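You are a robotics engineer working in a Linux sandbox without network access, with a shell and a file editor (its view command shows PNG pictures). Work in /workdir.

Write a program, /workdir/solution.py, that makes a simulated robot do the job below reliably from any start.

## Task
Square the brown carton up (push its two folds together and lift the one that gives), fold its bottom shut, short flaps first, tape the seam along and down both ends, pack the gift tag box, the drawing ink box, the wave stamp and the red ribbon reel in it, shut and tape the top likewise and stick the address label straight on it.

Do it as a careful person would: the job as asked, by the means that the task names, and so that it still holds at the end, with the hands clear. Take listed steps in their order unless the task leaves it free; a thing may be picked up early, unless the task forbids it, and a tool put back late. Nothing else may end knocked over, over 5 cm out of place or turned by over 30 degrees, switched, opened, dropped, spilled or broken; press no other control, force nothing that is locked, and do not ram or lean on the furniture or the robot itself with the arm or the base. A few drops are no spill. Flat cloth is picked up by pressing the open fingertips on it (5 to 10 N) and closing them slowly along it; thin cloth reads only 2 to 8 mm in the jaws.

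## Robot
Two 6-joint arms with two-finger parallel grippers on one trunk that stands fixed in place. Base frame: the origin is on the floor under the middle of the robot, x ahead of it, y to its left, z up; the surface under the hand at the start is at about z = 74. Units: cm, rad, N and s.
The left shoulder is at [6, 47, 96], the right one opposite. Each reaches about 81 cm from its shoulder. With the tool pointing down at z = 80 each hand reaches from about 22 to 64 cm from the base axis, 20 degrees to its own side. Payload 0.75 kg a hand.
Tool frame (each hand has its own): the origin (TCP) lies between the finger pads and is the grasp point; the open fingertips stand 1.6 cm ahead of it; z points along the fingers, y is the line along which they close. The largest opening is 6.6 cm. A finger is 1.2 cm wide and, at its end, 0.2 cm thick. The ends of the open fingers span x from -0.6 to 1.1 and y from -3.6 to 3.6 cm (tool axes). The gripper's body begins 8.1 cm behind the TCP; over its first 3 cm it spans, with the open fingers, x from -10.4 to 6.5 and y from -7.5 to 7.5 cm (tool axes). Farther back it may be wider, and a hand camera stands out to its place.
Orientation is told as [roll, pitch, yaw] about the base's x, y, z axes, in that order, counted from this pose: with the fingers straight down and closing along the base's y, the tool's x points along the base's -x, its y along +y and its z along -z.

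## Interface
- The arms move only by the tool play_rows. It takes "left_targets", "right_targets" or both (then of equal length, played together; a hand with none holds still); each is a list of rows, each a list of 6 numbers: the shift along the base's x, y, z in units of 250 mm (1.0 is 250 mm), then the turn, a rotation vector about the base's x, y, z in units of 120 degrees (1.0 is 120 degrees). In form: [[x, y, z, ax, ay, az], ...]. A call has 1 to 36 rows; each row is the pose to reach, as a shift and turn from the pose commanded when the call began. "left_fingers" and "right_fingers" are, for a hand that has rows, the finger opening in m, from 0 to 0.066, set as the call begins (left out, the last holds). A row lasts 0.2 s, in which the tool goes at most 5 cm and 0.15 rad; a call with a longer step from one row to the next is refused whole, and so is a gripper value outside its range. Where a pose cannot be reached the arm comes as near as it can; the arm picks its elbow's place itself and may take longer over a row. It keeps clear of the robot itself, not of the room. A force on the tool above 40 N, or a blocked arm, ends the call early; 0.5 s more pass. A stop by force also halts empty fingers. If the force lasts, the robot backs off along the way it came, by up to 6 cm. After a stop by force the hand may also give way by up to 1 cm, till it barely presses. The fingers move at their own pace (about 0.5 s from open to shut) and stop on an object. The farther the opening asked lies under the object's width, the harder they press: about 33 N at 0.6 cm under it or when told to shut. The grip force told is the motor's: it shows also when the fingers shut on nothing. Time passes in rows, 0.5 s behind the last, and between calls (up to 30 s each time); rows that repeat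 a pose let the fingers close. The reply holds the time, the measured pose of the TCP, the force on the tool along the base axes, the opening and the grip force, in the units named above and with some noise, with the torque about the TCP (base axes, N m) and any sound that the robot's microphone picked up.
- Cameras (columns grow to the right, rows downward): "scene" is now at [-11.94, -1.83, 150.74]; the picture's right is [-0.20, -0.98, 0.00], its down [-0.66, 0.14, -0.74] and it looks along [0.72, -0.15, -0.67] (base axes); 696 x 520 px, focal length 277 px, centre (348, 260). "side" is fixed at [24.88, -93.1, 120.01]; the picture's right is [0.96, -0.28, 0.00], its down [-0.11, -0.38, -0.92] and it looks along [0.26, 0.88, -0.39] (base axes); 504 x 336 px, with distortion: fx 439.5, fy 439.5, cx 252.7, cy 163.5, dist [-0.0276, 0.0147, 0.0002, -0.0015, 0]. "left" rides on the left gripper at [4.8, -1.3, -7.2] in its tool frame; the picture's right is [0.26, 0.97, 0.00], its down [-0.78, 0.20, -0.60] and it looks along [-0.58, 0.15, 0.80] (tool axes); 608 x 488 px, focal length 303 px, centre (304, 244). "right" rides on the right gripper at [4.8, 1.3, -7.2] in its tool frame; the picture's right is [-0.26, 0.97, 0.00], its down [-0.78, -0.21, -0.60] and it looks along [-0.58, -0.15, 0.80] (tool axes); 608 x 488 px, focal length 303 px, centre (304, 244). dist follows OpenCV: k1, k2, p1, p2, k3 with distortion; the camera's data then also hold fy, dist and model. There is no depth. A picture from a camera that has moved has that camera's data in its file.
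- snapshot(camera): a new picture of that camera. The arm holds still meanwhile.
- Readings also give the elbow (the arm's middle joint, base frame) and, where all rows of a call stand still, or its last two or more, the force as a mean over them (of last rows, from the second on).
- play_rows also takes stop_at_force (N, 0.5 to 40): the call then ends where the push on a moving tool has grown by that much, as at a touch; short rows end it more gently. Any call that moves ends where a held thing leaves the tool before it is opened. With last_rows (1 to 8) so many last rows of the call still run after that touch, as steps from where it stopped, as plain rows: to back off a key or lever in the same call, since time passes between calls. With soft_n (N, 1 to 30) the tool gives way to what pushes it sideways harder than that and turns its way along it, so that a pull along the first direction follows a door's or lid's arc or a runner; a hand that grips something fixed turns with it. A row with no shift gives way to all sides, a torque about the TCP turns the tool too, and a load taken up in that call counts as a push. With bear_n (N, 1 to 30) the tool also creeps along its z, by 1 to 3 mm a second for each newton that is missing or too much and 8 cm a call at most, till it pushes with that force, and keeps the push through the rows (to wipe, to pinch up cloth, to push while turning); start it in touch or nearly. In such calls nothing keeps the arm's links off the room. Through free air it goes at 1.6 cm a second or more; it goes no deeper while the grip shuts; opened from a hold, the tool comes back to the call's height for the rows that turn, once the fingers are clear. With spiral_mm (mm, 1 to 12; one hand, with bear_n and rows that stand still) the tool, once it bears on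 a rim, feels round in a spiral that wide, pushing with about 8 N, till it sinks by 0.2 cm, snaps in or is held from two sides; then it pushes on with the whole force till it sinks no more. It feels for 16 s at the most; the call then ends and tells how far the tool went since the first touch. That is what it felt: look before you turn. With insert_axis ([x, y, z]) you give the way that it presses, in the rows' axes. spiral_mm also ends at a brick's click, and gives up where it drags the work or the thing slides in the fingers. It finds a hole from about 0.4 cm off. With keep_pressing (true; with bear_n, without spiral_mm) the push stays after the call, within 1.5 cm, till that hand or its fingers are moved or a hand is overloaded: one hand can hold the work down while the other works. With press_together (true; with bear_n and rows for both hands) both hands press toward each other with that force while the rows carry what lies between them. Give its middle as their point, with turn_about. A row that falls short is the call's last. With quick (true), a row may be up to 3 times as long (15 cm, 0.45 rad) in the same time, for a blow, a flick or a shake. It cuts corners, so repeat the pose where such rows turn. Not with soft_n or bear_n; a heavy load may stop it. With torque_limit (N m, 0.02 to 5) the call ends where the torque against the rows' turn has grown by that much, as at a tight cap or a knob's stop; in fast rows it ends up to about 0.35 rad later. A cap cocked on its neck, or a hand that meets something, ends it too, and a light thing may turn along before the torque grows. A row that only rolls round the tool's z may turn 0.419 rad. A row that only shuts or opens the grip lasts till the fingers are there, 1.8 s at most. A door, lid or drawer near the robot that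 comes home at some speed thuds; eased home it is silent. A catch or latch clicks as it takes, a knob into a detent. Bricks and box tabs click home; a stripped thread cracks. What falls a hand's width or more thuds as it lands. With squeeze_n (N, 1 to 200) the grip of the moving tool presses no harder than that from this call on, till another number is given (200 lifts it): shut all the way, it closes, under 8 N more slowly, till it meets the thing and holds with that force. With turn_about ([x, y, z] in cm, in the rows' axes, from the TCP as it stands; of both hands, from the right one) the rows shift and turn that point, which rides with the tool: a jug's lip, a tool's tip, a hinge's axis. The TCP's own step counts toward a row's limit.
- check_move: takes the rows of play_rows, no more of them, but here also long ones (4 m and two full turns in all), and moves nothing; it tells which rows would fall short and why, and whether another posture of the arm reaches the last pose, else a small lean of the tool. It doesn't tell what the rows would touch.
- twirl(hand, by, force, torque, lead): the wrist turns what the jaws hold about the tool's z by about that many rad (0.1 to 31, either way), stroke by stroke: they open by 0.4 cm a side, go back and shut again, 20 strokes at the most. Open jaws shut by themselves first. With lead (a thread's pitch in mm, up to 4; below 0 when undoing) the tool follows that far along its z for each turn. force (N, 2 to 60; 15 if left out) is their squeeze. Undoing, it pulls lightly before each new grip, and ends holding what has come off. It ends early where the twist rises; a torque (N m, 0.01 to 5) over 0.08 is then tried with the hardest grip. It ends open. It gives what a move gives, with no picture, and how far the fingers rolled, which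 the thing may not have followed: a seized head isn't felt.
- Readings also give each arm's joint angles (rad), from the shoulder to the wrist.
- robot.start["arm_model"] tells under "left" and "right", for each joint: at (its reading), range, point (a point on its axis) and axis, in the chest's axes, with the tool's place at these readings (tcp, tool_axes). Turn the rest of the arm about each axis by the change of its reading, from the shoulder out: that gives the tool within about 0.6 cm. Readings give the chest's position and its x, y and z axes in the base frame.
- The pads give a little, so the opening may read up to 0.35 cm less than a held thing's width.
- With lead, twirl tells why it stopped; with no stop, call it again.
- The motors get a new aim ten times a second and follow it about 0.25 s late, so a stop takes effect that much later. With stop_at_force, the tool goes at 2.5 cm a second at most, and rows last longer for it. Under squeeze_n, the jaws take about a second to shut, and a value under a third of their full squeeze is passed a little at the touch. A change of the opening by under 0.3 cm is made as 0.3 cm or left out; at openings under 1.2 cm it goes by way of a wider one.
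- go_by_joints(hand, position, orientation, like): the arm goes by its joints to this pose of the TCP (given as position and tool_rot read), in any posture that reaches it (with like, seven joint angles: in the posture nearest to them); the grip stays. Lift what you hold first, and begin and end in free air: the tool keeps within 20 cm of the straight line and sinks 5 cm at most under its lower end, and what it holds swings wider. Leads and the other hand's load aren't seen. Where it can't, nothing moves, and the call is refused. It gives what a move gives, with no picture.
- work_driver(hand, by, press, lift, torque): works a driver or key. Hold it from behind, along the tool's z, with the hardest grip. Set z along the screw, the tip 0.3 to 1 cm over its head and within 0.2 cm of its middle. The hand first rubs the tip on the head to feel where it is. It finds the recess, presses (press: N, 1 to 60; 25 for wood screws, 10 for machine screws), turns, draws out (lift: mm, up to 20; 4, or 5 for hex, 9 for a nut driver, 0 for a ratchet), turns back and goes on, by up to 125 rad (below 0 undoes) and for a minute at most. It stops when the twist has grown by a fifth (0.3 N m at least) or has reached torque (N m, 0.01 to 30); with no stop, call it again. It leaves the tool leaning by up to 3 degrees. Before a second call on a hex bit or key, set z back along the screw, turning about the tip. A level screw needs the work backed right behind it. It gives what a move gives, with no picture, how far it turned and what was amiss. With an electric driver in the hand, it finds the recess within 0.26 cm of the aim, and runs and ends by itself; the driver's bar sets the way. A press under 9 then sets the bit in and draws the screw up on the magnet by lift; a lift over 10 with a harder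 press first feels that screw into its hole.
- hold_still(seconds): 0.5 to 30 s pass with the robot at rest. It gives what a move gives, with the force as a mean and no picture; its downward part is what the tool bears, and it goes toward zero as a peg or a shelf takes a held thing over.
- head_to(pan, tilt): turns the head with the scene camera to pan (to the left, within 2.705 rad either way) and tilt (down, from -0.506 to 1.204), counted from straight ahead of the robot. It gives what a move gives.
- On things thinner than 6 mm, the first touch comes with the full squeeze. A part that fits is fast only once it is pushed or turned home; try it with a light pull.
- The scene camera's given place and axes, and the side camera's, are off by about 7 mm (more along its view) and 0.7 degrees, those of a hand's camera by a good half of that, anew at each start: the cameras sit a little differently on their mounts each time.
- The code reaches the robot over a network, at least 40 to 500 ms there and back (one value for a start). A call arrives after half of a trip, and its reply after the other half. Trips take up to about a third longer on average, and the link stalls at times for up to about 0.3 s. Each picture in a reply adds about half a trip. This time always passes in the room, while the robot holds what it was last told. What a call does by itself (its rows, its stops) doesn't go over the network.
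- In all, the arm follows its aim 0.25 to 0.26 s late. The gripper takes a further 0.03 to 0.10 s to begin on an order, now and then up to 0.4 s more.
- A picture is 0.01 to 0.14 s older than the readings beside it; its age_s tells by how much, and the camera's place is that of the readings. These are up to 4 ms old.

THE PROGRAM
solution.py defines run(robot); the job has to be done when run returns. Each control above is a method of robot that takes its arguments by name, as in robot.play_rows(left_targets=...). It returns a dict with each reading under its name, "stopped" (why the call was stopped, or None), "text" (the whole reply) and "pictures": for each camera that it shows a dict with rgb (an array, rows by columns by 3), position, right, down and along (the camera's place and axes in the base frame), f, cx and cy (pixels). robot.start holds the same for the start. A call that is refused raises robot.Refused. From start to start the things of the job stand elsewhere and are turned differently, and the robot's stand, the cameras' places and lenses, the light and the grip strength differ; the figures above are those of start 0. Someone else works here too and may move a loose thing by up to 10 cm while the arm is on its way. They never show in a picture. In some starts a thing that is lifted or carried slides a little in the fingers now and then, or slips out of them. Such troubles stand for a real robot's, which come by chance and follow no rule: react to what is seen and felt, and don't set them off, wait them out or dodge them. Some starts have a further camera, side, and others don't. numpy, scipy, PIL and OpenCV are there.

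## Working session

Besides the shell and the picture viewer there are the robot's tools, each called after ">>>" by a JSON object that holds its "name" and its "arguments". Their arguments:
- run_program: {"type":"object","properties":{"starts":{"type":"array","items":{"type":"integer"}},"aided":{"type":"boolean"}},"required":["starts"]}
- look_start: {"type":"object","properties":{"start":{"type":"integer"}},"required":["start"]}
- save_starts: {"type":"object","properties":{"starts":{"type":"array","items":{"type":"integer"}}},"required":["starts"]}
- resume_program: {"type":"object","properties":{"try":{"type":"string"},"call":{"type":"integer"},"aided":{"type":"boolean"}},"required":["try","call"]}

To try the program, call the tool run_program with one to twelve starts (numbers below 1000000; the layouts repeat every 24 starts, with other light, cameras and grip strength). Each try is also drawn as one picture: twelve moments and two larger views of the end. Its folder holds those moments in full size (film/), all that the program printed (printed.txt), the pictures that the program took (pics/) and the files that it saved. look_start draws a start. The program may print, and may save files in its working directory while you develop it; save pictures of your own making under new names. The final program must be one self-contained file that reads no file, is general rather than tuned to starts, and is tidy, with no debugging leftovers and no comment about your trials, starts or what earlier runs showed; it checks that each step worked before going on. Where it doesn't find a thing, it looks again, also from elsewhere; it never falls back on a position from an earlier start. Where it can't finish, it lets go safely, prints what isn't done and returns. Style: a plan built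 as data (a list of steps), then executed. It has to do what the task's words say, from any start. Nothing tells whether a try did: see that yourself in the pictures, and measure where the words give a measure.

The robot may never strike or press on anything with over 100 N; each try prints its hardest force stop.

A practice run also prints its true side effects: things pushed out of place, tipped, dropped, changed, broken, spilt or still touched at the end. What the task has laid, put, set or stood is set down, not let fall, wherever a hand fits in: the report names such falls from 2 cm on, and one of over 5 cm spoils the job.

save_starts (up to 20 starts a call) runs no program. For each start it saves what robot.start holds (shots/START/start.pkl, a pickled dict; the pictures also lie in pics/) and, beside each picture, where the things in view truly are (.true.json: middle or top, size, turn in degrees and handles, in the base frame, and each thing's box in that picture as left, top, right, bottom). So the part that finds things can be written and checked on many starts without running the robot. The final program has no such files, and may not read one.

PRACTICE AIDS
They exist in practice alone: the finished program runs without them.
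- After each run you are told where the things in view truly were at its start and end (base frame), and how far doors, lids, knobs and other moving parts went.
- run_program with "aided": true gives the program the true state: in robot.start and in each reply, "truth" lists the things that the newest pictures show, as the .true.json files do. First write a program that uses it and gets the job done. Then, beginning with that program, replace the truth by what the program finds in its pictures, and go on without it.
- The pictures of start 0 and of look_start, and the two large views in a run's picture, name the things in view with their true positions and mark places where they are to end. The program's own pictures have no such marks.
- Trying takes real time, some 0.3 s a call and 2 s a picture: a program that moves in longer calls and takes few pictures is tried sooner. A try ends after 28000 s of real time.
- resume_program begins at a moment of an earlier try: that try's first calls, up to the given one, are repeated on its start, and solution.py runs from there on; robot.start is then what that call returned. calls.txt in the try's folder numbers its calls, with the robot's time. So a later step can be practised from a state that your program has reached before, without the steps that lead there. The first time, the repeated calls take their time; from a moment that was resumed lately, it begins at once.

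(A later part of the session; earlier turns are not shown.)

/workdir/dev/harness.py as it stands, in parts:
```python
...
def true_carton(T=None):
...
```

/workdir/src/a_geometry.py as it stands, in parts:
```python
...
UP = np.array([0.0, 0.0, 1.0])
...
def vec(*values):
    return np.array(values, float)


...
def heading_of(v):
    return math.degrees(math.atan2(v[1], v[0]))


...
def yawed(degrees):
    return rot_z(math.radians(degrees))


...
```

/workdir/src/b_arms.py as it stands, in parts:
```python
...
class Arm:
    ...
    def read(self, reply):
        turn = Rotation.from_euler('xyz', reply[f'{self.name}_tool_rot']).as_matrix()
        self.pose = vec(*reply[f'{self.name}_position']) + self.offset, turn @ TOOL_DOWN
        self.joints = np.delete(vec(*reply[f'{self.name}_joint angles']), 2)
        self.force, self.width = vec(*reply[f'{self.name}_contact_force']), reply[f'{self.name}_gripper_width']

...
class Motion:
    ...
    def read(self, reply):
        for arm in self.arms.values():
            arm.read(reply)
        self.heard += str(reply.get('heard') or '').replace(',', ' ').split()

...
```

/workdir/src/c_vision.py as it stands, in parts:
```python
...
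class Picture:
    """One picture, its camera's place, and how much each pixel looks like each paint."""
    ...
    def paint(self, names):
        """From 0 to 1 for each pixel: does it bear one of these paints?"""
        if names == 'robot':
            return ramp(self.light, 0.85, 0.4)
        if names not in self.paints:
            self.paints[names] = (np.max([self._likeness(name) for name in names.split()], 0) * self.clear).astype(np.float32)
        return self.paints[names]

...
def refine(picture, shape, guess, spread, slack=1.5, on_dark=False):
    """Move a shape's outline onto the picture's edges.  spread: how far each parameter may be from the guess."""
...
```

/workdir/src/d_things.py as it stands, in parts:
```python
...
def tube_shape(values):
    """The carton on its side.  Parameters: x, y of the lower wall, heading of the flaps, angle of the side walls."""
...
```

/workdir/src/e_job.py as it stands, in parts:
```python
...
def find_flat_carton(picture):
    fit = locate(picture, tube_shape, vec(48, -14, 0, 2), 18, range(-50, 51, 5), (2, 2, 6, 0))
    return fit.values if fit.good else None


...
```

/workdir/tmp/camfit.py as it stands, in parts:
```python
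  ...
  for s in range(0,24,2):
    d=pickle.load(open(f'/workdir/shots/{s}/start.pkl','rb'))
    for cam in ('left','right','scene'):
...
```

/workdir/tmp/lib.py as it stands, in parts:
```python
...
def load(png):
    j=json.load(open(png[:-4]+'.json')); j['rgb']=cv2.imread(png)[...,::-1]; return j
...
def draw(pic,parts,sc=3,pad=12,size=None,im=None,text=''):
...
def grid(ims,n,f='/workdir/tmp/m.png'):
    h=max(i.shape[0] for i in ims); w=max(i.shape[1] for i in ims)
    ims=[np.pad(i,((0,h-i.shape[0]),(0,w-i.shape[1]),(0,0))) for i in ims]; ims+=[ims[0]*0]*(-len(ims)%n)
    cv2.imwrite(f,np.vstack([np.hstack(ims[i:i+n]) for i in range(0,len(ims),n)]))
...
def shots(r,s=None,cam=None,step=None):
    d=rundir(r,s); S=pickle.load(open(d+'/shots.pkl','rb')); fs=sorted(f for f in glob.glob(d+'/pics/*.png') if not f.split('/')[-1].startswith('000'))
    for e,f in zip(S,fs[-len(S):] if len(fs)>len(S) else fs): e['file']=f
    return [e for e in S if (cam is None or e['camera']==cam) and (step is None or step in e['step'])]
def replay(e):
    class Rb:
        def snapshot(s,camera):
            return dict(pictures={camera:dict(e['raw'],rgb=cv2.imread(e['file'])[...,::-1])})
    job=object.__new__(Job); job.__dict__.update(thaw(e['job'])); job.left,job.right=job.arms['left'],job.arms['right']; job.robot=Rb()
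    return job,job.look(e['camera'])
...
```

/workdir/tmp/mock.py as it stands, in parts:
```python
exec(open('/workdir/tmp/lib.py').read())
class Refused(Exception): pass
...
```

View /workdir/tmp/m.png

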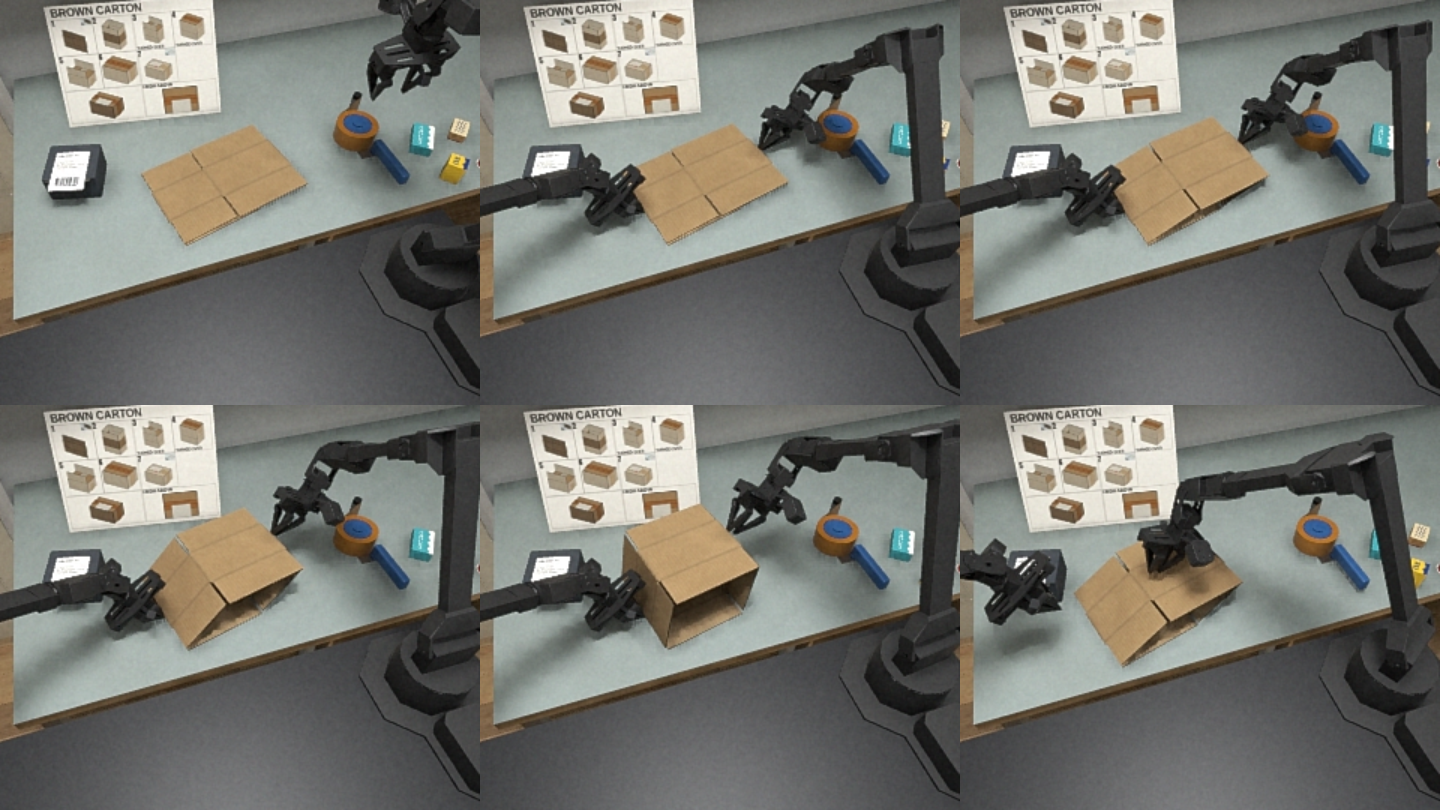

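```bash
cd /workdir; for n in 015 016 017 018; do r=$(ls -d runs/${n}_*); echo "== $r"; sed -n '/^def run/,$p' $r/solution.py | cut -c1-260; cut -c1-200 $r/printed.txt | head -24; done
```

```text
== runs/015_start3
def run(robot):
    g=Rig(robot)
    def ang():
        g.snap('scene'); t=g.truth
        return [t[k]['now'] for k in ('brown carton left wall','brown carton right wall') if k in t][:1], [(t[k]['centre'],t[k].get('tilt')) for k in ('brown carton',) if k in t]
    u=V(math.cos(math.radians(113)),math.sin(math.radians(113)),0)
    p0=g.p['right'].copy(); th0=math.radians(5.8)
    def at(th,r=14):
        th=math.radians(th); return p0+r*(-u*math.cos(th)+Z*math.sin(th))-14*(-u*math.cos(th0)+Z*math.sin(th0))
    pl=g.p['left'].copy()
    for ths,f in (((10,15),8),((20,25,30),4),((35,40,45),2),((50,55,60),1)):
        g.move(right=[(at(t),None) for t in ths],left=(pl,None),v=3,push={'left':-u*f,'right':u*f}); g.say(f'{ths[-1]} {ang()}'); g.snap('side')
    for ths in ((55,50),(45,40),(35,30),(25,20),(15,10)):
        g.move(right=[(at(t,14.5),None) for t in ths],left=(pl,None),v=3,push={'left':-u*0,'right':u*0}); g.say(f'{ths[-1]} {ang()}'); g.snap('side')
    for i in range(3):
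        robot.hold_still(seconds=5); print(ang())
resumed from /workdir/runs/014_start3/states.pkl 51.5
[53.2] 15 ([11.5], [([44.3, -13.8, 74.6], 1)]) L p[40.0, -3.8, 76.3] d[0.1, -0.2, 0.3] F[-9.0, 13.0, 2.0] w0.0 R p[54.0, -37.2, 79.2] d[-0.0, -0.5, -0.1] F[10.0, -8.0, -4.0] w1.2
[55.7] 30 ([9.7], [([44.3, -13.7, 75.6], 7)]) L p[40.1, -3.7, 76.2] d[0.1, -0.1, 0.2] F[-4.0, 6.0, -1.0] w0.0 R p[53.7, -36.7, 82.5] d[0.3, -1.3, -0.2] F[9.0, -6.0, -2.0] w1.2
[58.2] 45 ([9.7], [([44.1, -13.4, 76.4], 13)]) L p[39.9, -3.5, 76.0] d[0.0, 0.1, -0.0] F[-6.0, 10.0, 4.0] w0.0 R p[53.1, -35.8, 85.7] d[0.6, -2.4, 0.1] F[10.0, -7.0, 0.0] w1.2
[60.7] 60 ([58.2], [([44.3, -13.6, 74.2], 0)]) L p[40.0, -3.5, 75.8] d[0.0, 0.2, -0.2] F[-2.0, 6.0, 0.0] w0.0 R p[51.5, -31.2, 87.5] d[0.1, -0.6, -0.3] F[8.0, -2.0, 0.0] w1.27
[62.7] 50 ([45.5], [([44.2, -13.6, 74.6], 2)]) L p[39.9, -3.5, 75.8] d[0.0, 0.1, -0.2] F[-3.0, 6.0, 2.0] w0.0 R p[52.2, -33.0, 86.9] d[-0.1, -0.2, 0.1] F[-5.0, -1.0, 0.0] w1.27
[64.6] 40 ([35.7], [([44.3, -13.6, 74.6], 3)]) L p[40.0, -3.5, 75.9] d[0.0, 0.1, -0.1] F[-3.0, 4.0, 1.0] w0.0 R p[53.1, -34.4, 85.2] d[0.0, -0.0, 0.2] F[-5.0, -1.0, 0.0] w1.3
[66.5] 30 ([20.5], [([44.3, -13.6, 74.2], 0)]) L p[40.0, -3.5, 75.9] d[0.0, 0.1, -0.1] F[-2.0, 3.0, 0.0] w0.0 R p[53.7, -35.6, 83.2] d[0.1, 0.1, 0.2] F[-6.0, 0.0, 2.0] w1.3
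[68.4] 20 ([20.5], [([44.3, -13.6, 74.2], 0)]) L p[40.0, -3.5, 75.9] d[0.1, 0.1, -0.1] F[-2.0, 2.0, 1.0] w0.0 R p[54.0, -36.5, 80.8] d[0.0, 0.2, 0.2] F[-6.0, -0.0, 2.0] w1.3
[70.3] 10 ([20.5], [([44.3, -13.6, 74.2], 0)]) L p[40.0, -3.6, 75.9] d[0.0, 0.0, -0.1] F[-1.0, 1.0, 0.0] w0.0 R p[54.2, -37.3, 78.5] d[-0.1, 0.1, 0.2] F[-6.0, -0.0, 2.0] w1.3
([20.5], [([44.3, -13.6, 74.2], 0)])
([20.5], [([44.3, -13.6, 74.2], 0)])
([20.5], [([44.3, -13.6, 74.2], 0)])
== runs/016_start3
def run(robot):
    g=Rig(robot)
    H,G=gunpose(g); az=math.degrees(math.atan2(G[1,0],G[0,0])); print(H,az)
    for X,tilt in ((4.5,30),(4.5,0)):
        R=aim(az,tilt); p=H+G[:,0]*X-Z*.6
        g.jmove(right=(p-R[:,2]*7,R),fingers={'right':5}); g.move(right=(p,R),v=6,hold=1); inhand(g,'at')
        g.grip('right',0); inhand(g,'shut')
        g.shift('right',(0,0,4),v=5,hold=2); inhand(g,'up4')
        g.shift('right',(0,0,8),v=5,hold=2); inhand(g,'up12'); g.snap('right')
        g.shift('right',(0,0,8),v=5,hold=8); inhand(g,'up20'); g.snap('right'); g.snap('side')
        g.shift('right',(0,0,-19.5),v=5,hold=2); inhand(g,'down')
        g.grip('right',5); g.move(right=(p-R[:,2]*7,R),v=8); H,G=gunpose(g); az=math.degrees(math.atan2(G[1,0],G[0,0]))
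resumed from /workdir/runs/010_start3/states.pkl 37.4
[ 43.3 -69.   76.9] 22.11001123935578
at tcp in gun [4.4, 0.2, -0.6] beta 60 skew [0.0, -0.0] X [0.93, 0.38, -0.0] F [-2.2, 1.5, 2.6] T [0.1, 0.01, 0.08] w 4.94
shut tcp in gun [4.4, -0.7, -0.6] beta 60 skew [-0.0, -0.0] X [0.93, 0.36, 0.0] F [-1.7, 0.7, 2.7] T [0.08, 0.04, -0.05] w 2.18
up4 tcp in gun [4.3, -0.6, -0.6] beta 54 skew [1.0, 2.0] X [0.91, 0.4, -0.12] F [3.1, -1.8, -8.7] T [-0.25, 0.19, -0.05] w 2.18
up12 tcp in gun [4.4, -0.4, -0.6] beta 54 skew [1.0, 4.0] X [0.91, 0.4, -0.13] F [2.1, 0.3, -7.3] T [-0.23, 0.15, -0.08] w 2.18
up20 tcp in gun [4.4, -0.3, -0.5] beta 54 skew [1.0, 4.0] X [0.91, 0.39, -0.13] F [1.2, -0.8, -7.3] T [-0.21, 0.14, -0.09] w 2.18
down tcp in gun [4.3, -0.7, -0.5] beta 59 skew [2.0, 1.0] X [0.91, 0.42, -0.03] F [-1.3, -0.3, 1.5] T [0.03, -0.21, 0.16] w 2.18
at tcp in gun [4.4, 0.1, -0.7] beta 90 skew [0.0, -0.0] X [0.91, 0.4, -0.0] F [-0.8, -0.2, 2.2] T [0.07, 0.14, 0.03] w 4.99
shut tcp in gun [4.4, -0.2, -0.7] beta 90 skew [-1.0, -0.0] X [0.92, 0.39, -0.0] F [-2.2, 0.4, 4.4] T [-0.06, -0.05, -0.04] w 2.21
up4 tcp in gun [4.3, -0.1, -0.6] beta 83 skew [1.0, 3.0] X [0.9, 0.42, -0.15] F [1.9, -1.4, -7.3] T [-0.23, 0.05, -0.01] w 2.16
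up12 tcp in gun [4.0, -0.0, -0.5] beta 55 skew [0.0, 1.0] X [0.73, 0.34, -0.59] F [1.0, -0.3, -7.9] T [-0.26, 0.08, 0.01] w 2.16
up20 tcp in gun [3.9, -0.0, -0.4] beta 51 skew [-0.0, -3.0] X [0.7, 0.31, -0.64] F [2.0, -0.2, -7.4] T [-0.23, 0.09, 0.02] w 2.16
down tcp in gun [4.4, -0.2, -0.5] beta 87 skew [1.0, -1.0] X [0.91, 0.41, -0.05] F [0.4, -0.7, 0.2] T [0.02, -0.15, -0.04] w 2.16
== runs/017_start3
def run(robot):
    g=Rig(robot)
    az=113; u=V(math.cos(math.radians(az)),math.sin(math.radians(az)),0)
    B=V(44.3,-13.6,74.35)-u*10; A=B+20*u
    def C(th): th=math.radians(th); return B+14*(-u*math.cos(th)+Z*math.sin(th))
    def off(th): return Z*.3+u*np.interp(th,[20,50,90,140],[1.2,.4,-.5,-1.2])
    R=aim(az,50,-90)
    g.move(right=[(C(20)-u*5+Z*1.5,None),(C(20)-u*4+Z*1,R)],fingers={'right':2.5},v=6)
    g.move(right=(C(20)+off(20)+Z*.3,R),v=3); g.say(str(wall(g))); g.snap('side')
    def go(ths,f,left=True):
        d=unit(A-C(ths[-1])); kw=dict(left=g.des['left']) if left else {}
        g.move(right=[(C(t)+off(t),None) for t in ths],v=4,push={'right':d*f,**({'left':-u*f*.7} if left else {})},**kw); g.say(f'{ths[-1]} {wall(g)}',['right']); g.snap('side')
    go((20,22),7); go((30,40),6); go((50,60),5); go((70,78),4)
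    g.move(left=(g.p['left']+u*1+Z*.5,None),push={'left':0*Z},v=3); print(wall(g))
    g.move(left=(g.p['left']+u*9+Z*12,None),v=10)
    go((85,90),4,0); go((100,110),4,0); go((120,130),4,0)
    for t in (120,110,100,90,80,70):
        g.move(right=(C(t)+off(t)+unit(C(t)-B)*.7,None),v=4,push={'right':0*Z}); g.say(f'{t} {wall(g)}',['right'])
    g.shift('right',-u*3+Z*5); print(wall(g)); g.snap('side')
resumed from /workdir/runs/015_start3/states.pkl 70.3
[74.5] (21.4, [([44.2, -13.4, 74.2], -67.0, 0)]) L p[40.2, -3.3, 75.8] d[0.3, 0.3, -0.2] F[-3.0, 5.0, 2.0] w0.0 R p[53.7, -37.0, 79.9] d[0.9, -3.2, 0.1] F[10.0, -10.0, 0.0] w2.45
[75.6] 22 (22.7, [([44.2, -13.3, 74.2], -67.0, 0)]) R p[53.8, -36.7, 80.2] d[0.9, -3.0, 0.3] F[8.0, -14.0, 2.0] w2.42
[77.5] 40 (43.3, [([44.3, -13.4, 74.2], -67.0, 0)]) R p[52.9, -34.3, 84.4] d[0.8, -2.2, 0.7] F[10.0, -10.0, 5.0] w2.47
[79.4] 60 (66.7, [([44.4, -13.4, 74.2], -66.0, 0)]) R p[51.5, -30.1, 87.7] d[0.6, -1.0, 0.9] F[7.0, -6.0, 9.0] w2.54
[81.3] 78 (78.8, [([44.4, -13.5, 74.3], -66.0, 0)]) R p[50.3, -27.5, 88.7] d[0.9, -1.8, 0.3] F[10.0, -7.0, 4.0] w2.47
(84.5, [([44.4, -13.5, 74.2], -66.0, 0)])
[86.3] 90 (99.6, [([44.3, -13.4, 74.2], -66.0, 0)]) R p[48.2, -22.7, 88.8] d[-0.2, 0.5, 0.2] F[8.0, 1.0, 3.0] w2.54
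[88.2] 110 (117.3, [([44.1, -13.2, 74.2], -67.0, 0)]) R p[46.2, -18.8, 87.6] d[-0.5, 0.3, -0.2] F[6.0, 0.0, -0.0] w2.52
[90.1] 130 (134.3, [([43.8, -12.3, 74.2], -66.0, 0)]) R p[44.5, -15.1, 85.4] d[-0.6, 0.4, 0.0] F[1.0, -0.0, 3.0] w2.5
[91.6] 120 (119.6, [([43.5, -11.4, 74.2], -66.0, 0)]) R p[45.3, -17.1, 87.0] d[-0.4, -0.2, -0.4] F[0.0, 0.0, -3.0] w2.5
[93.0] 110 (107.2, [([43.3, -11.0, 74.2], -65.0, 0)]) R p[46.5, -19.0, 88.2] d[-0.0, -0.1, -0.3] F[0.0, 1.0, -3.0] w2.5
[94.5] 100 (97.2, [([43.3, -11.0, 74.2], -65.0, 0)]) R p[47.4, -21.1, 88.9] d[-0.1, -0.1, -0.2] F[1.0, -0.0, -3.0] w2.5
[95.9] 90 (79.4, [([43.3, -11.0, 74.2], -65.0, 0)]) R p[48.4, -23.3, 89.5] d[0.0, -0.0, 0.1] F[-2.0, 0.0, -0.0] w2.5
[97.1] 80 (77.1, [([43.3, -11.0, 74.2], -65.0, 0)]) R p[49.3, -25.5, 89.3] d[-0.1, -0.1, 0.2] F[-5.0, -1.0, 1.0] w2.5
[98.4] 70 (77.1, [([43.3, -11.0, 74.2], -65.0, 0)]) R p[50.2, -27.5, 88.5] d[-0.0, -0.0, 0.0] F[-6.0, 0.0, 0.0] w2.5
(77.1, [([43.3, -11.0, 74.2], -65.0, 0)])
== runs/018_start3
def run(robot):
    g=Rig(robot)
    take_gun(g)
    az=170; s=V(math.cos(math.radians(az)),math.sin(math.radians(az)),0)
    r=V(55,-48,75.2)
    G=gunframe(az,15)
    g.jmove(right=gunat(g,r+Z*6,G)); hold_gun(g,*inhand(g,'upright'))
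    pl,Rl=look_pose('left',V(42,-12,92),V(48,-48,80),-Z); 
    try: g.jmove(left=(pl,Rl),fingers={'left':6.6})
    except Exception as e: print(e)
    def st(tag):
        H,G=inhand(g,tag); print('    roller',r2(H+G@ROLLER),'lag',r2(g.p['right']-g.des['right'][0])); g.snap('left')
    g.move(right=gunat(g,r+Z*1,G),v=5); st('near')
    g.move(right=gunat(g,r,G),v=2,push={'right':Z*0},hold=3); st('down')
    for i in (1,2,3):
        g.move(right=gunat(g,r+s*4*i,G),v=4); st(f'go{i}')
    g.move(right=gunat(g,r+s*14+Z*3,G),v=3,push={'right':Z*5}); st('lift')
    for l in (0,-20,-40):
        G=gunframe(az,l); g.move(right=gunat(g,r+s*14+Z*3,G),v=5); st(f'lean{l}')
resumed from /workdir/runs/010_start3/states.pkl 37.4
lifted tcp in gun [4.5, -0.3, -0.5] beta 53 skew [1.0, 1.0] X [0.92, 0.38, -0.09] F [0.8, -0.6, -6.9] T [-0.2, 0.13, -0.06] w 2.18
upright tcp in gun [4.0, 0.5, -0.5] beta 56 skew [-1.0, 4.0] X [0.21, -0.08, -0.97] F [-4.8, 2.6, -3.9] T [-0.09, 0.14, -0.09] w 2.18
no ik left [ 43.35 -20.3   89.58]
near tcp in gun [4.1, 0.6, -0.5] beta 56 skew [-1.0, 4.0] X [0.25, -0.03, -0.97] F [0.6, -0.1, -2.0] T [0.07, 0.24, 0.17] w 2.18
    roller [54.9, -47.4, 76.7] lag [-0.0, 0.2, 0.5]
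down tcp in gun [4.1, 0.7, -0.4] beta 56 skew [-1.0, 3.0] X [0.25, -0.04, -0.97] F [0.8, -0.9, 2.9] T [-0.07, 0.28, 0.12] w 2.18
    roller [54.6, -47.4, 75.2] lag [-0.1, 0.1, -0.0]
go1 tcp in gun [4.1, 0.9, 0.5] beta -56 skew [21.0, -6.0] X [0.6, -0.09, -0.79] F [4.9, -2.5, -0.8] T [-0.03, 0.06, 0.13] w 2.18
    roller [64.6, -49.1, 82.1] lag [-0.1, 0.1, -0.1]
go2 tcp in gun [4.1, 0.7, -0.4] beta 56 skew [-1.0, 1.0] X [0.26, -0.04, -0.96] F [5.0, -2.0, -1.5] T [-0.06, 0.04, 0.12] w 2.18
    roller [47.0, -46.2, 75.2] lag [-0.0, 0.0, -0.1]
go3 tcp in gun [4.1, 0.8, 0.5] beta -56 skew [20.0, -7.0] X [0.59, -0.09, -0.8] F [4.3, -2.1, -1.7] T [-0.01, 0.08, 0.09] w 2.18
    roller [56.6, -47.8, 81.9] lag [-0.1, 0.0, -0.1]
lift tcp in gun [4.1, 0.7, -0.5] beta 56 skew [-1.0, 3.0] X [0.25, -0.03, -0.97] F [5.3, -2.7, -6.5] T [-0.02, 0.08, -0.17] w 2.18
    roller [40.9, -45.0, 78.3] lag [0.1, 0.1, 0.1]
lean0 tcp in gun [4.0, 0.5, -0.6] beta 57 skew [-1.0, 2.0] X [0.0, -0.0, -1.0] F [-3.6, 1.9, -3.7] T [0.03, 0.0, -0.14] w 2.18
    roller [41.5, -45.4, 78.5] lag [0.2, 0.1, 0.3]
lean-20 tcp in gun [3.8, 0.2, -0.5] beta 57 skew [-1.0, 2.0] X [-0.34, 0.05, -0.94] F [-5.0, 2.2, -4.2] T [0.05, -0.14, -0.09] w 2.18
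    roller [41.5, -45.4, 78.4] lag [0.0, 0.2, 0.5]
lean-40 tcp in gun [3.9, -0.1, -0.5] beta 57 skew [-1.0, -0.0] X [-0.62, 0.11, -0.78] F [-8.0, 2.8, -3.0] T [-0.1, -0.14, -0.12] w 2.18
    roller [42.0, -45.4, 78.1] lag [0.1, 0.0, 0.7]
```

```bash
cd /workdir; cat > tmp/t1.py <<'E'
exec(open('/workdir/tmp/lib.py').read())
S=shots(66,16,'scene','square'); ims=[]
for i in (0,4,6,12):
    e=S[i]; job,pic=replay(e); c,K,th,_=true_carton(e['truth'])
    t=math.radians(th); low=c+K@(-7*vec(math.cos(t),-math.sin(t),0)); g=vec(*low[:2],heading_of(K[:,0])+90,th)
    f=refine(pic,tube_shape,g,(2,2,5,10)); print(g,f)
    ims+= [draw(pic,tube_shape(g),size=350,text='truth'),draw(pic,tube_shape(f.values),size=350,text='fit'),draw(pic,tube_shape(f.values),size=350,im=pic.paint('card')*.7+pic.clear*.3)]
grid([ims[i*3+j] for j in range(3) for i in range(4)],4)
E
python3 tmp/t1.py
```

```text
[ 44.71 -15.56  13.17   2.  ] Fit(values=array([ 43.43, -15.9 ,  13.65,  -2.64]), edges=np.float64(0.9044368600682594), fill=0.9179567098617554, shown=1.0)
[ 44.72 -16.19  12.84  78.  ] Fit(values=array([ 43.6 , -16.56,  13.76,  82.38]), edges=np.float64(0.696969696969697), fill=0.9031133651733398, shown=0.8959276018099548)
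[42.7  -9.07 16.5  27.8 ] Fit(values=array([41.57, -9.32, 18.36, 20.27]), edges=np.float64(0.8170731707317073), fill=0.929844319820404, shown=0.9609375)
[36.3   3.73 20.22 27.6 ] Fit(values=array([36.26,  3.56, 19.51, 18.27]), edges=np.float64(0.6515837104072398), fill=0.9421927332878113, shown=0.8599221789883269)
```

View /workdir/tmp/m.png

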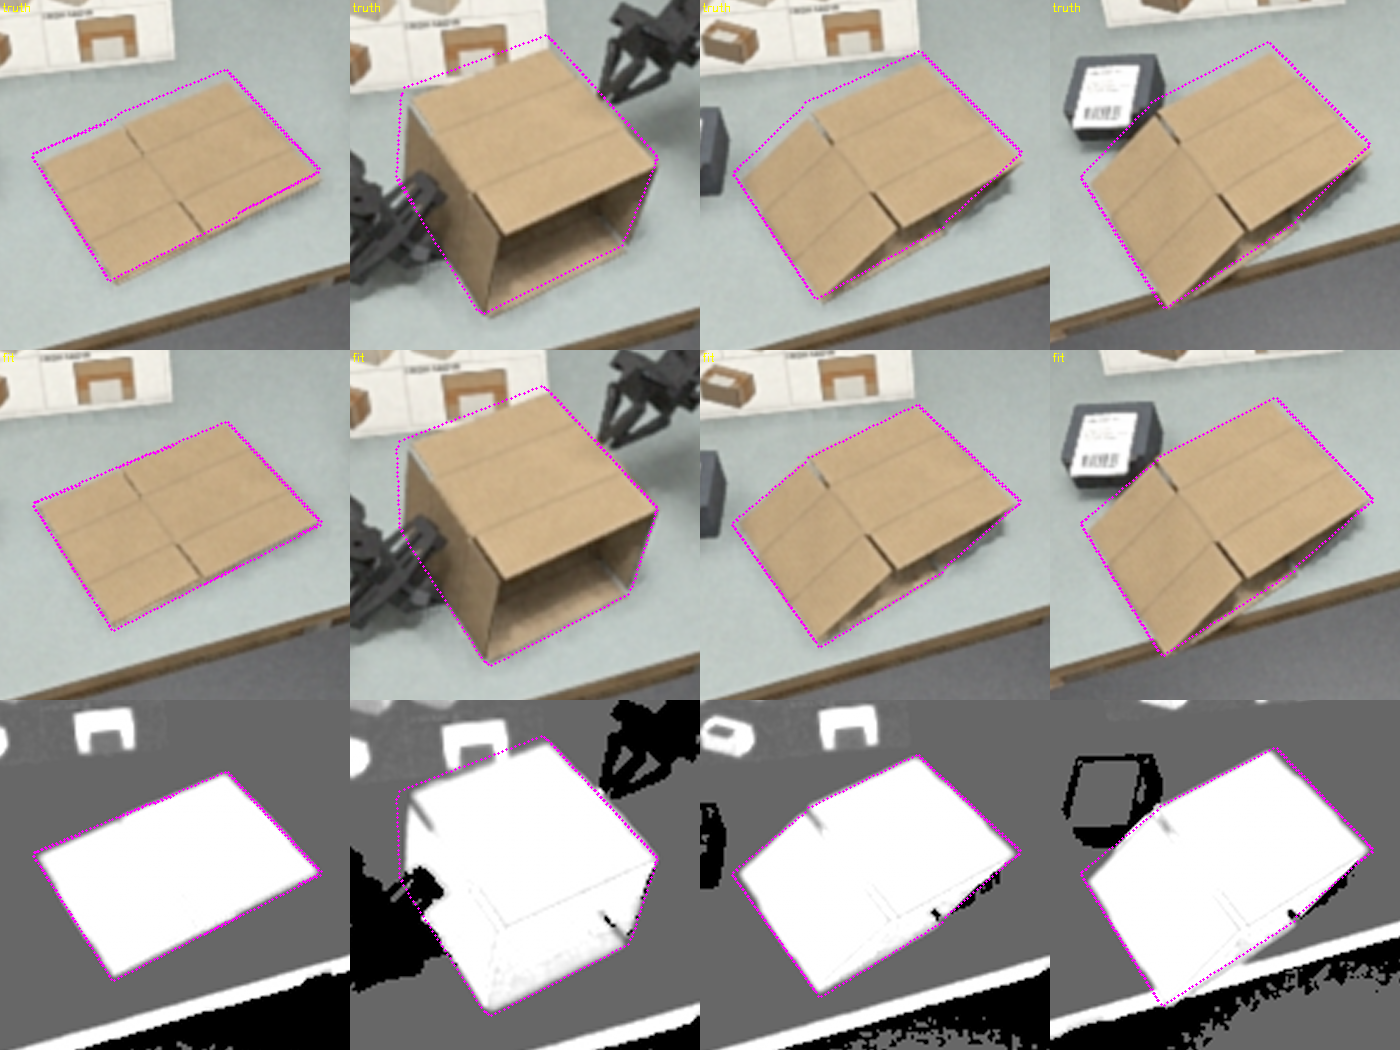

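```bash
cd /workdir; cat > tmp/t1.py <<'E'
exec(open('/workdir/tmp/lib.py').read())
def sh(v): return [(n,p+UP*v[4]) for n,p in tube_shape(v)]
def sh2(v):
    c=vec(v[0],v[1],74); Y=yawed(v[2]); return [(n,((p-c)@Y*vec(v[4],v[5],1))@Y.T+c) for n,p in tube_shape(v)]
for s in range(24):
    try: st=pickle.load(open(f'/workdir/shots/{s}/start.pkl','rb'))
    except: continue
    pic=Picture(st['pictures']['scene']); g=find_flat_carton(pic)
    if g is None: continue
    f=refine(pic,sh,np.append(g,0),(2,2,5,0,3)); f2=refine(pic,sh2,np.append(g,[1,1]),(2,2,5,0,.05,.05))
    print(s,round(f.values[4],1),np.round((f2.values[4:]-1)*100,1),round(f.shown,2),end=' | ')
print()
S=shots(66,16,'scene','square'); ims=[]
for i in (0,4,6,12):
    e=S[i]; job,pic=replay(e); c,K,th,_=true_carton(e['truth'])
    t=math.radians(th); low=c+K@(-7*vec(math.cos(t),-math.sin(t),0)); g=vec(*low[:2],heading_of(K[:,0])+90,th,0)
    f=refine(pic,sh,g,(2,2,5,10,3)); print(g,f)
E
python3 tmp/t1.py; cat tmp/camfit.py | head -30
```

```text
0 -0.3 [-0.1 -1.9] 0.98 | 1 -0.3 [-0.2 -0.6] 0.99 | 2 0.2 [0.  0.4] 0.98 | 3 0.1 [ 0.5 -0.4] 0.97 | 4 0.7 [1.2 1. ] 0.81 | 5 -1.1 [-1.7 -2.2] 0.98 | 6 -0.4 [-0.1 -1. ] 1.0 | 7 -1.9 [-2.4 -3.7] 0.95 | 8 0.5 [0.7 0.7] 0.99 | 9 -0.1 [-0.2 -0.1] 1.0 | 10 0.5 [ 1.  -0.6] 0.93 | 11 0.6 [0.9 0.9] 1.0 | 12 -0.8 [-1.1 -2. ] 0.97 | 13 0.7 [1.8 0.2] 0.96 | 14 -0.1 [ 0.6 -1.2] 1.0 | 15 -0.5 [-0.7 -1.9] 0.95 | 16 0.4 [ 0.9 -0.4] 0.97 | 17 -0.4 [-0.4 -1.1] 0.94 | 18 -0.5 [-0.3 -1.6] 0.97 | 19 -0.9 [-1.  -1.5] 0.98 | 20 -0.3 [-0.  -0.9] 0.98 | 21 0.2 [ 0.3 -0.9] 0.97 | 22 -1.0 [-0.9 -1.7] 0.99 | 23 -1.1 [-1. -2.] 0.96 | 
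[ 44.71 -15.56  13.17   2.     0.  ] Fit(values=array([ 44.66, -16.19,  13.81,   1.23,  -2.1 ]), edges=np.float64(0.9863013698630136), fill=0.9407557249069214, shown=1.0)
[ 44.72 -16.19  12.84  78.     0.  ] Fit(values=array([ 44.71, -16.83,  13.06,  78.79,  -1.92]), edges=np.float64(0.8939393939393939), fill=0.9315499067306519, shown=0.853448275862069)
[42.7  -9.07 16.5  27.8   0.  ] Fit(values=array([42.71, -9.73, 16.49, 27.4 , -2.11]), edges=np.float64(0.9796747967479674), fill=0.9399847984313965, shown=0.968503937007874)
[36.3   3.73 20.22 27.6   0.  ] Fit(values=array([36.16,  3.27, 20.09, 27.02, -1.86]), edges=np.float64(0.9013452914798207), fill=0.9516103267669678, shown=0.8745098039215686)
exec(open('/workdir/dev/base0.py').read())
import json, itertools
from scipy.optimize import least_squares
np.set_printoptions(precision=2,suppress=True,linewidth=170)
def camof(j): return V(*j['position']), np.column_stack([j['right'],j['down'],j['along']]), j['f'], j['cx'], j['cy']
def proj(P,c,C,f,cx,cy):
    X=(P-c)@C; return np.column_stack([cx+f*X[:,0]/X[:,2],cy+f*X[:,1]/X[:,2]])
def corners(t):
    if 'size' in t and 'centre' in t:
        s=V(*t['size'])/2
        return np.array([V(*t['centre'])+Rz(math.radians(t['yaw']))@(s*V(*k)) for k in itertools.product((-1,1),repeat=3)])
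    if 'flap' in t['name']:
        a=unit(t['axis']); d=V(*t['centre'])-V(*t['pivot']); n=unit(np.cross(a,d)); d=unit(d)*3.5
        L=9.7 if ('front' in t['name'] or 'back' in t['name']) else 6.7
        return np.array([V(*t['centre'])+a*L*k[0]+d*k[1]+n*.15*k[2] for k in itertools.product((-1,1),repeat=3)])
def fit(j,things,W,H,verbose=False):
    c,C,f,cx,cy=camof(j); C=Rot.from_matrix(C).as_matrix()
    obs=[(t['name'],corners(t),V(*t['box'])) for t in things if 'box' in t and corners(t) is not None and 'reel' not in t['name'] and 'gun' not in t['name'] and 'feeder' not in t['name']]
    def res(x):
        o=[]
        for n,P,b in obs:
            u=proj(P,c+x[:3],rv(x[3:6])@C,f*(1+x[6]),cx,cy)
            e=V(u[:,0].min(),u[:,1].min(),u[:,0].max(),u[:,1].max())-b
            ok=V(b[0]>1,b[1]>1,b[2]<W-2,b[3]<H-2)
            o.append(e*ok*(ok.sum()>=3))
        return np.concatenate(o+[x[:3]/5,x[3:6]*3,[x[6]*1e4]])
    r=least_squares(res,np.zeros(7),loss='soft_l1')
    if verbose:
        for k,(n,P,b) in enumerate(obs): print('   ',n,r.fun[4*k:4*k+4])
    return r.x,np.sqrt(np.mean(r.fun**2)),len(obs)
```

```bash
cd /workdir; cat runs/051_start3/printed.txt | cut -c1-170; ls runs/051_start3/pics | tr '\n' ' ' | cut -c1-1500; ls runs/044_start3/pics | tr '\n' ' '| cut -c1-1500; cat > tmp/t1.py <<'E'
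exec(open('/workdir/tmp/lib.py').read())
fs=sorted(glob.glob('/workdir/runs/051_start3/pics/*scene.png')); print(len(fs))
ims=[cv2.resize(cv2.imread(fs[i])[120:330,230:440],None,fx=2.2,fy=2.2,interpolation=cv2.INTER_CUBIC) for i in (1,2,5,8,11)]
f=sorted(glob.glob('/workdir/runs/044_start3/pics/*right.png'))[-1]
ims.append(cv2.resize(cv2.imread(f),None,fx=.76,fy=.76))
grid([(255*(i/255)**.7).astype(np.uint8) for i in ims],3)
E
python3 tmp/t1.py
```

```text
resumed from /workdir/runs/044_start3/states.pkl 301.7
[301.7] start c [43.8, -8.8, 86.1] ex [0.87, -0.49, -0.0] ez [-0.0, 0.0, -1.0] th 87 {bb: 90, fb: 90, lb: 90, lt: 0, rb: 90} res 0.05
306.5 before rol [-3.2, 0.9, -5.0] lean 1 F [0.0, -1.0, -2.0]
308.6 touch rol [-1.3, 0.2, -6.0] lean 4 F [-10.0, 6.0, -3.0]
  ! {'heard': 'rip'}
310.5 up1 rol [-1.2, 0.5, -3.7] lean 9 F [-9.0, 6.0, -5.0]
  ! {'heard': 'rip'}
312.3 up2 rol [-1.1, 0.2, -0.3] lean 13 F [-8.0, 6.0, -3.0]
313.8 corner rol [-0.2, 0.4, 1.0] lean 17 F [-5.0, 6.0, -1.0]
315.5 corner2 rol [-1.3, -1.3, -0.2] lean 24 F [-6.0, 6.0, -2.0]
  ! {'heard': 'rip'}
318.5 top rol [3.6, -0.7, 1.2] lean 31 F [-2.0, 5.0, 1.0]
[318.5]  c [43.8, -8.8, 86.1] ex [0.87, -0.49, -0.0] ez [-0.0, 0.0, -1.0] th 87 {bb: 90, fb: 90, lb: 90, lt: 0, rb: 90} res 0.05
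[319.9] left up b90 f90 l90 r90 L [2.0, -3.0, -2.0] R [4.0, 2.0, 1.0]
  ! {'heard': 'rip, rip'}
327.6 mid rol [-8.3, -0.0, 1.1] lean 37 F [1.0, 1.0, -1.0]
  ! {'heard': 'rip, rip'}
330.5 mid2 rol [-2.7, 0.1, 1.2] lean 48 F [-2.0, -4.0, -1.0]
332.1 edge rol [1.4, 0.1, 0.1] lean 48 F [-3.0, -5.0, -5.0]
333.6 c1 rol [2.1, 0.0, 0.4] lean 50 F [-2.0, -4.0, -3.0]
334.9 c2 rol [1.9, 0.5, 0.2] lean 53 F [0.0, 0.0, -2.0]
  ! {'heard': 'rip'}
335.9 c3 rol [1.2, 0.3, 0.1] lean 54 F [6.0, 2.0, 1.0]
  ! {'heard': 'rip'}
337.6 down1 rol [1.2, -0.2, -3.0] lean 54 F [4.0, 1.0, -2.0]
  ! {'heard': 'rip'}
339.6 down2 rol [1.2, -0.3, -6.5] lean 54 F [5.0, -0.0, -1.0]
[339.6]  c [43.9, -8.6, 86.1] ex [0.87, -0.49, -0.0] ez [0.0, 0.0, -1.0] th 87 {bb: 90, bt: 1, fb: 90, lb: 90, rb: 90} res 0.04
341.6 lean 48 rol [1.3, -0.1, -7.1] lean 44 F [7.0, 5.0, -6.0]
343.0 lean 42 rol [1.3, -0.1, -6.4] lean 39 F [7.0, 6.0, -5.0]
344.5 lean 36 rol [1.8, -0.1, -6.0] lean 33 F [7.0, 5.0, -3.0]
345.9 lean 30 rol [2.4, 0.1, -5.8] lean 27 F [9.0, 4.0, -1.0]
  ! {'heard': 'snap'}
291_side.json 291_side.png 292_scene.json 292_scene.png 296_scene.json 296_scene.png 298_scene.json 298_scene.png 300_scene.json 300_scene.png 302_scene.json 302_scene.png 304_scene.json 304_scene.png 306_scene.json 306_scene.png 308_scene.json 308_scene.png 309_scene.json 309_scene.png 311_scene.json 311_scene.png 316_scene.json 316_scene.png 318_scene.json 318_scene.png 320_scene.json 320_scene.png 322_scene.json 322_scene.png 324_scene.json 324_scene.png 326_scene.json 326_scene.png 327_side.json 327_side.png 329_scene.json 329_scene.png 330_side.json 330_side.png 332_scene.json 332_scene.png 333_scene.json 333_scene.png 334_side.json 334_side.png 336_scene.json 336_scene.png 338_scene.json 338_scene.png 340_scene.json 340_scene.png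 342_scene.json 342_scene.png 345_side.json 345_side.png 
232_scene.json 232_scene.png 233_scene.json 233_scene.png 245_scene.json 245_scene.png 247_scene.json 247_scene.png 249_scene.json 249_scene.png 251_scene.json 251_scene.png 254_scene.json 254_scene.png 256_scene.json 256_scene.png 258_scene.json 258_scene.png 260_scene.json 260_scene.png 261_scene.json 261_scene.png 269_scene.json 269_scene.png 271_right.json 271_right.png 272_scene.json 272_scene.png 273_side.json 273_side.png 278_scene.json 278_scene.png 279_right.json 279_right.png 280_scene.json 280_scene.png 283_scene.json 283_scene.png 284_right.json 284_right.png 285_side.json 285_side.png 
23
```

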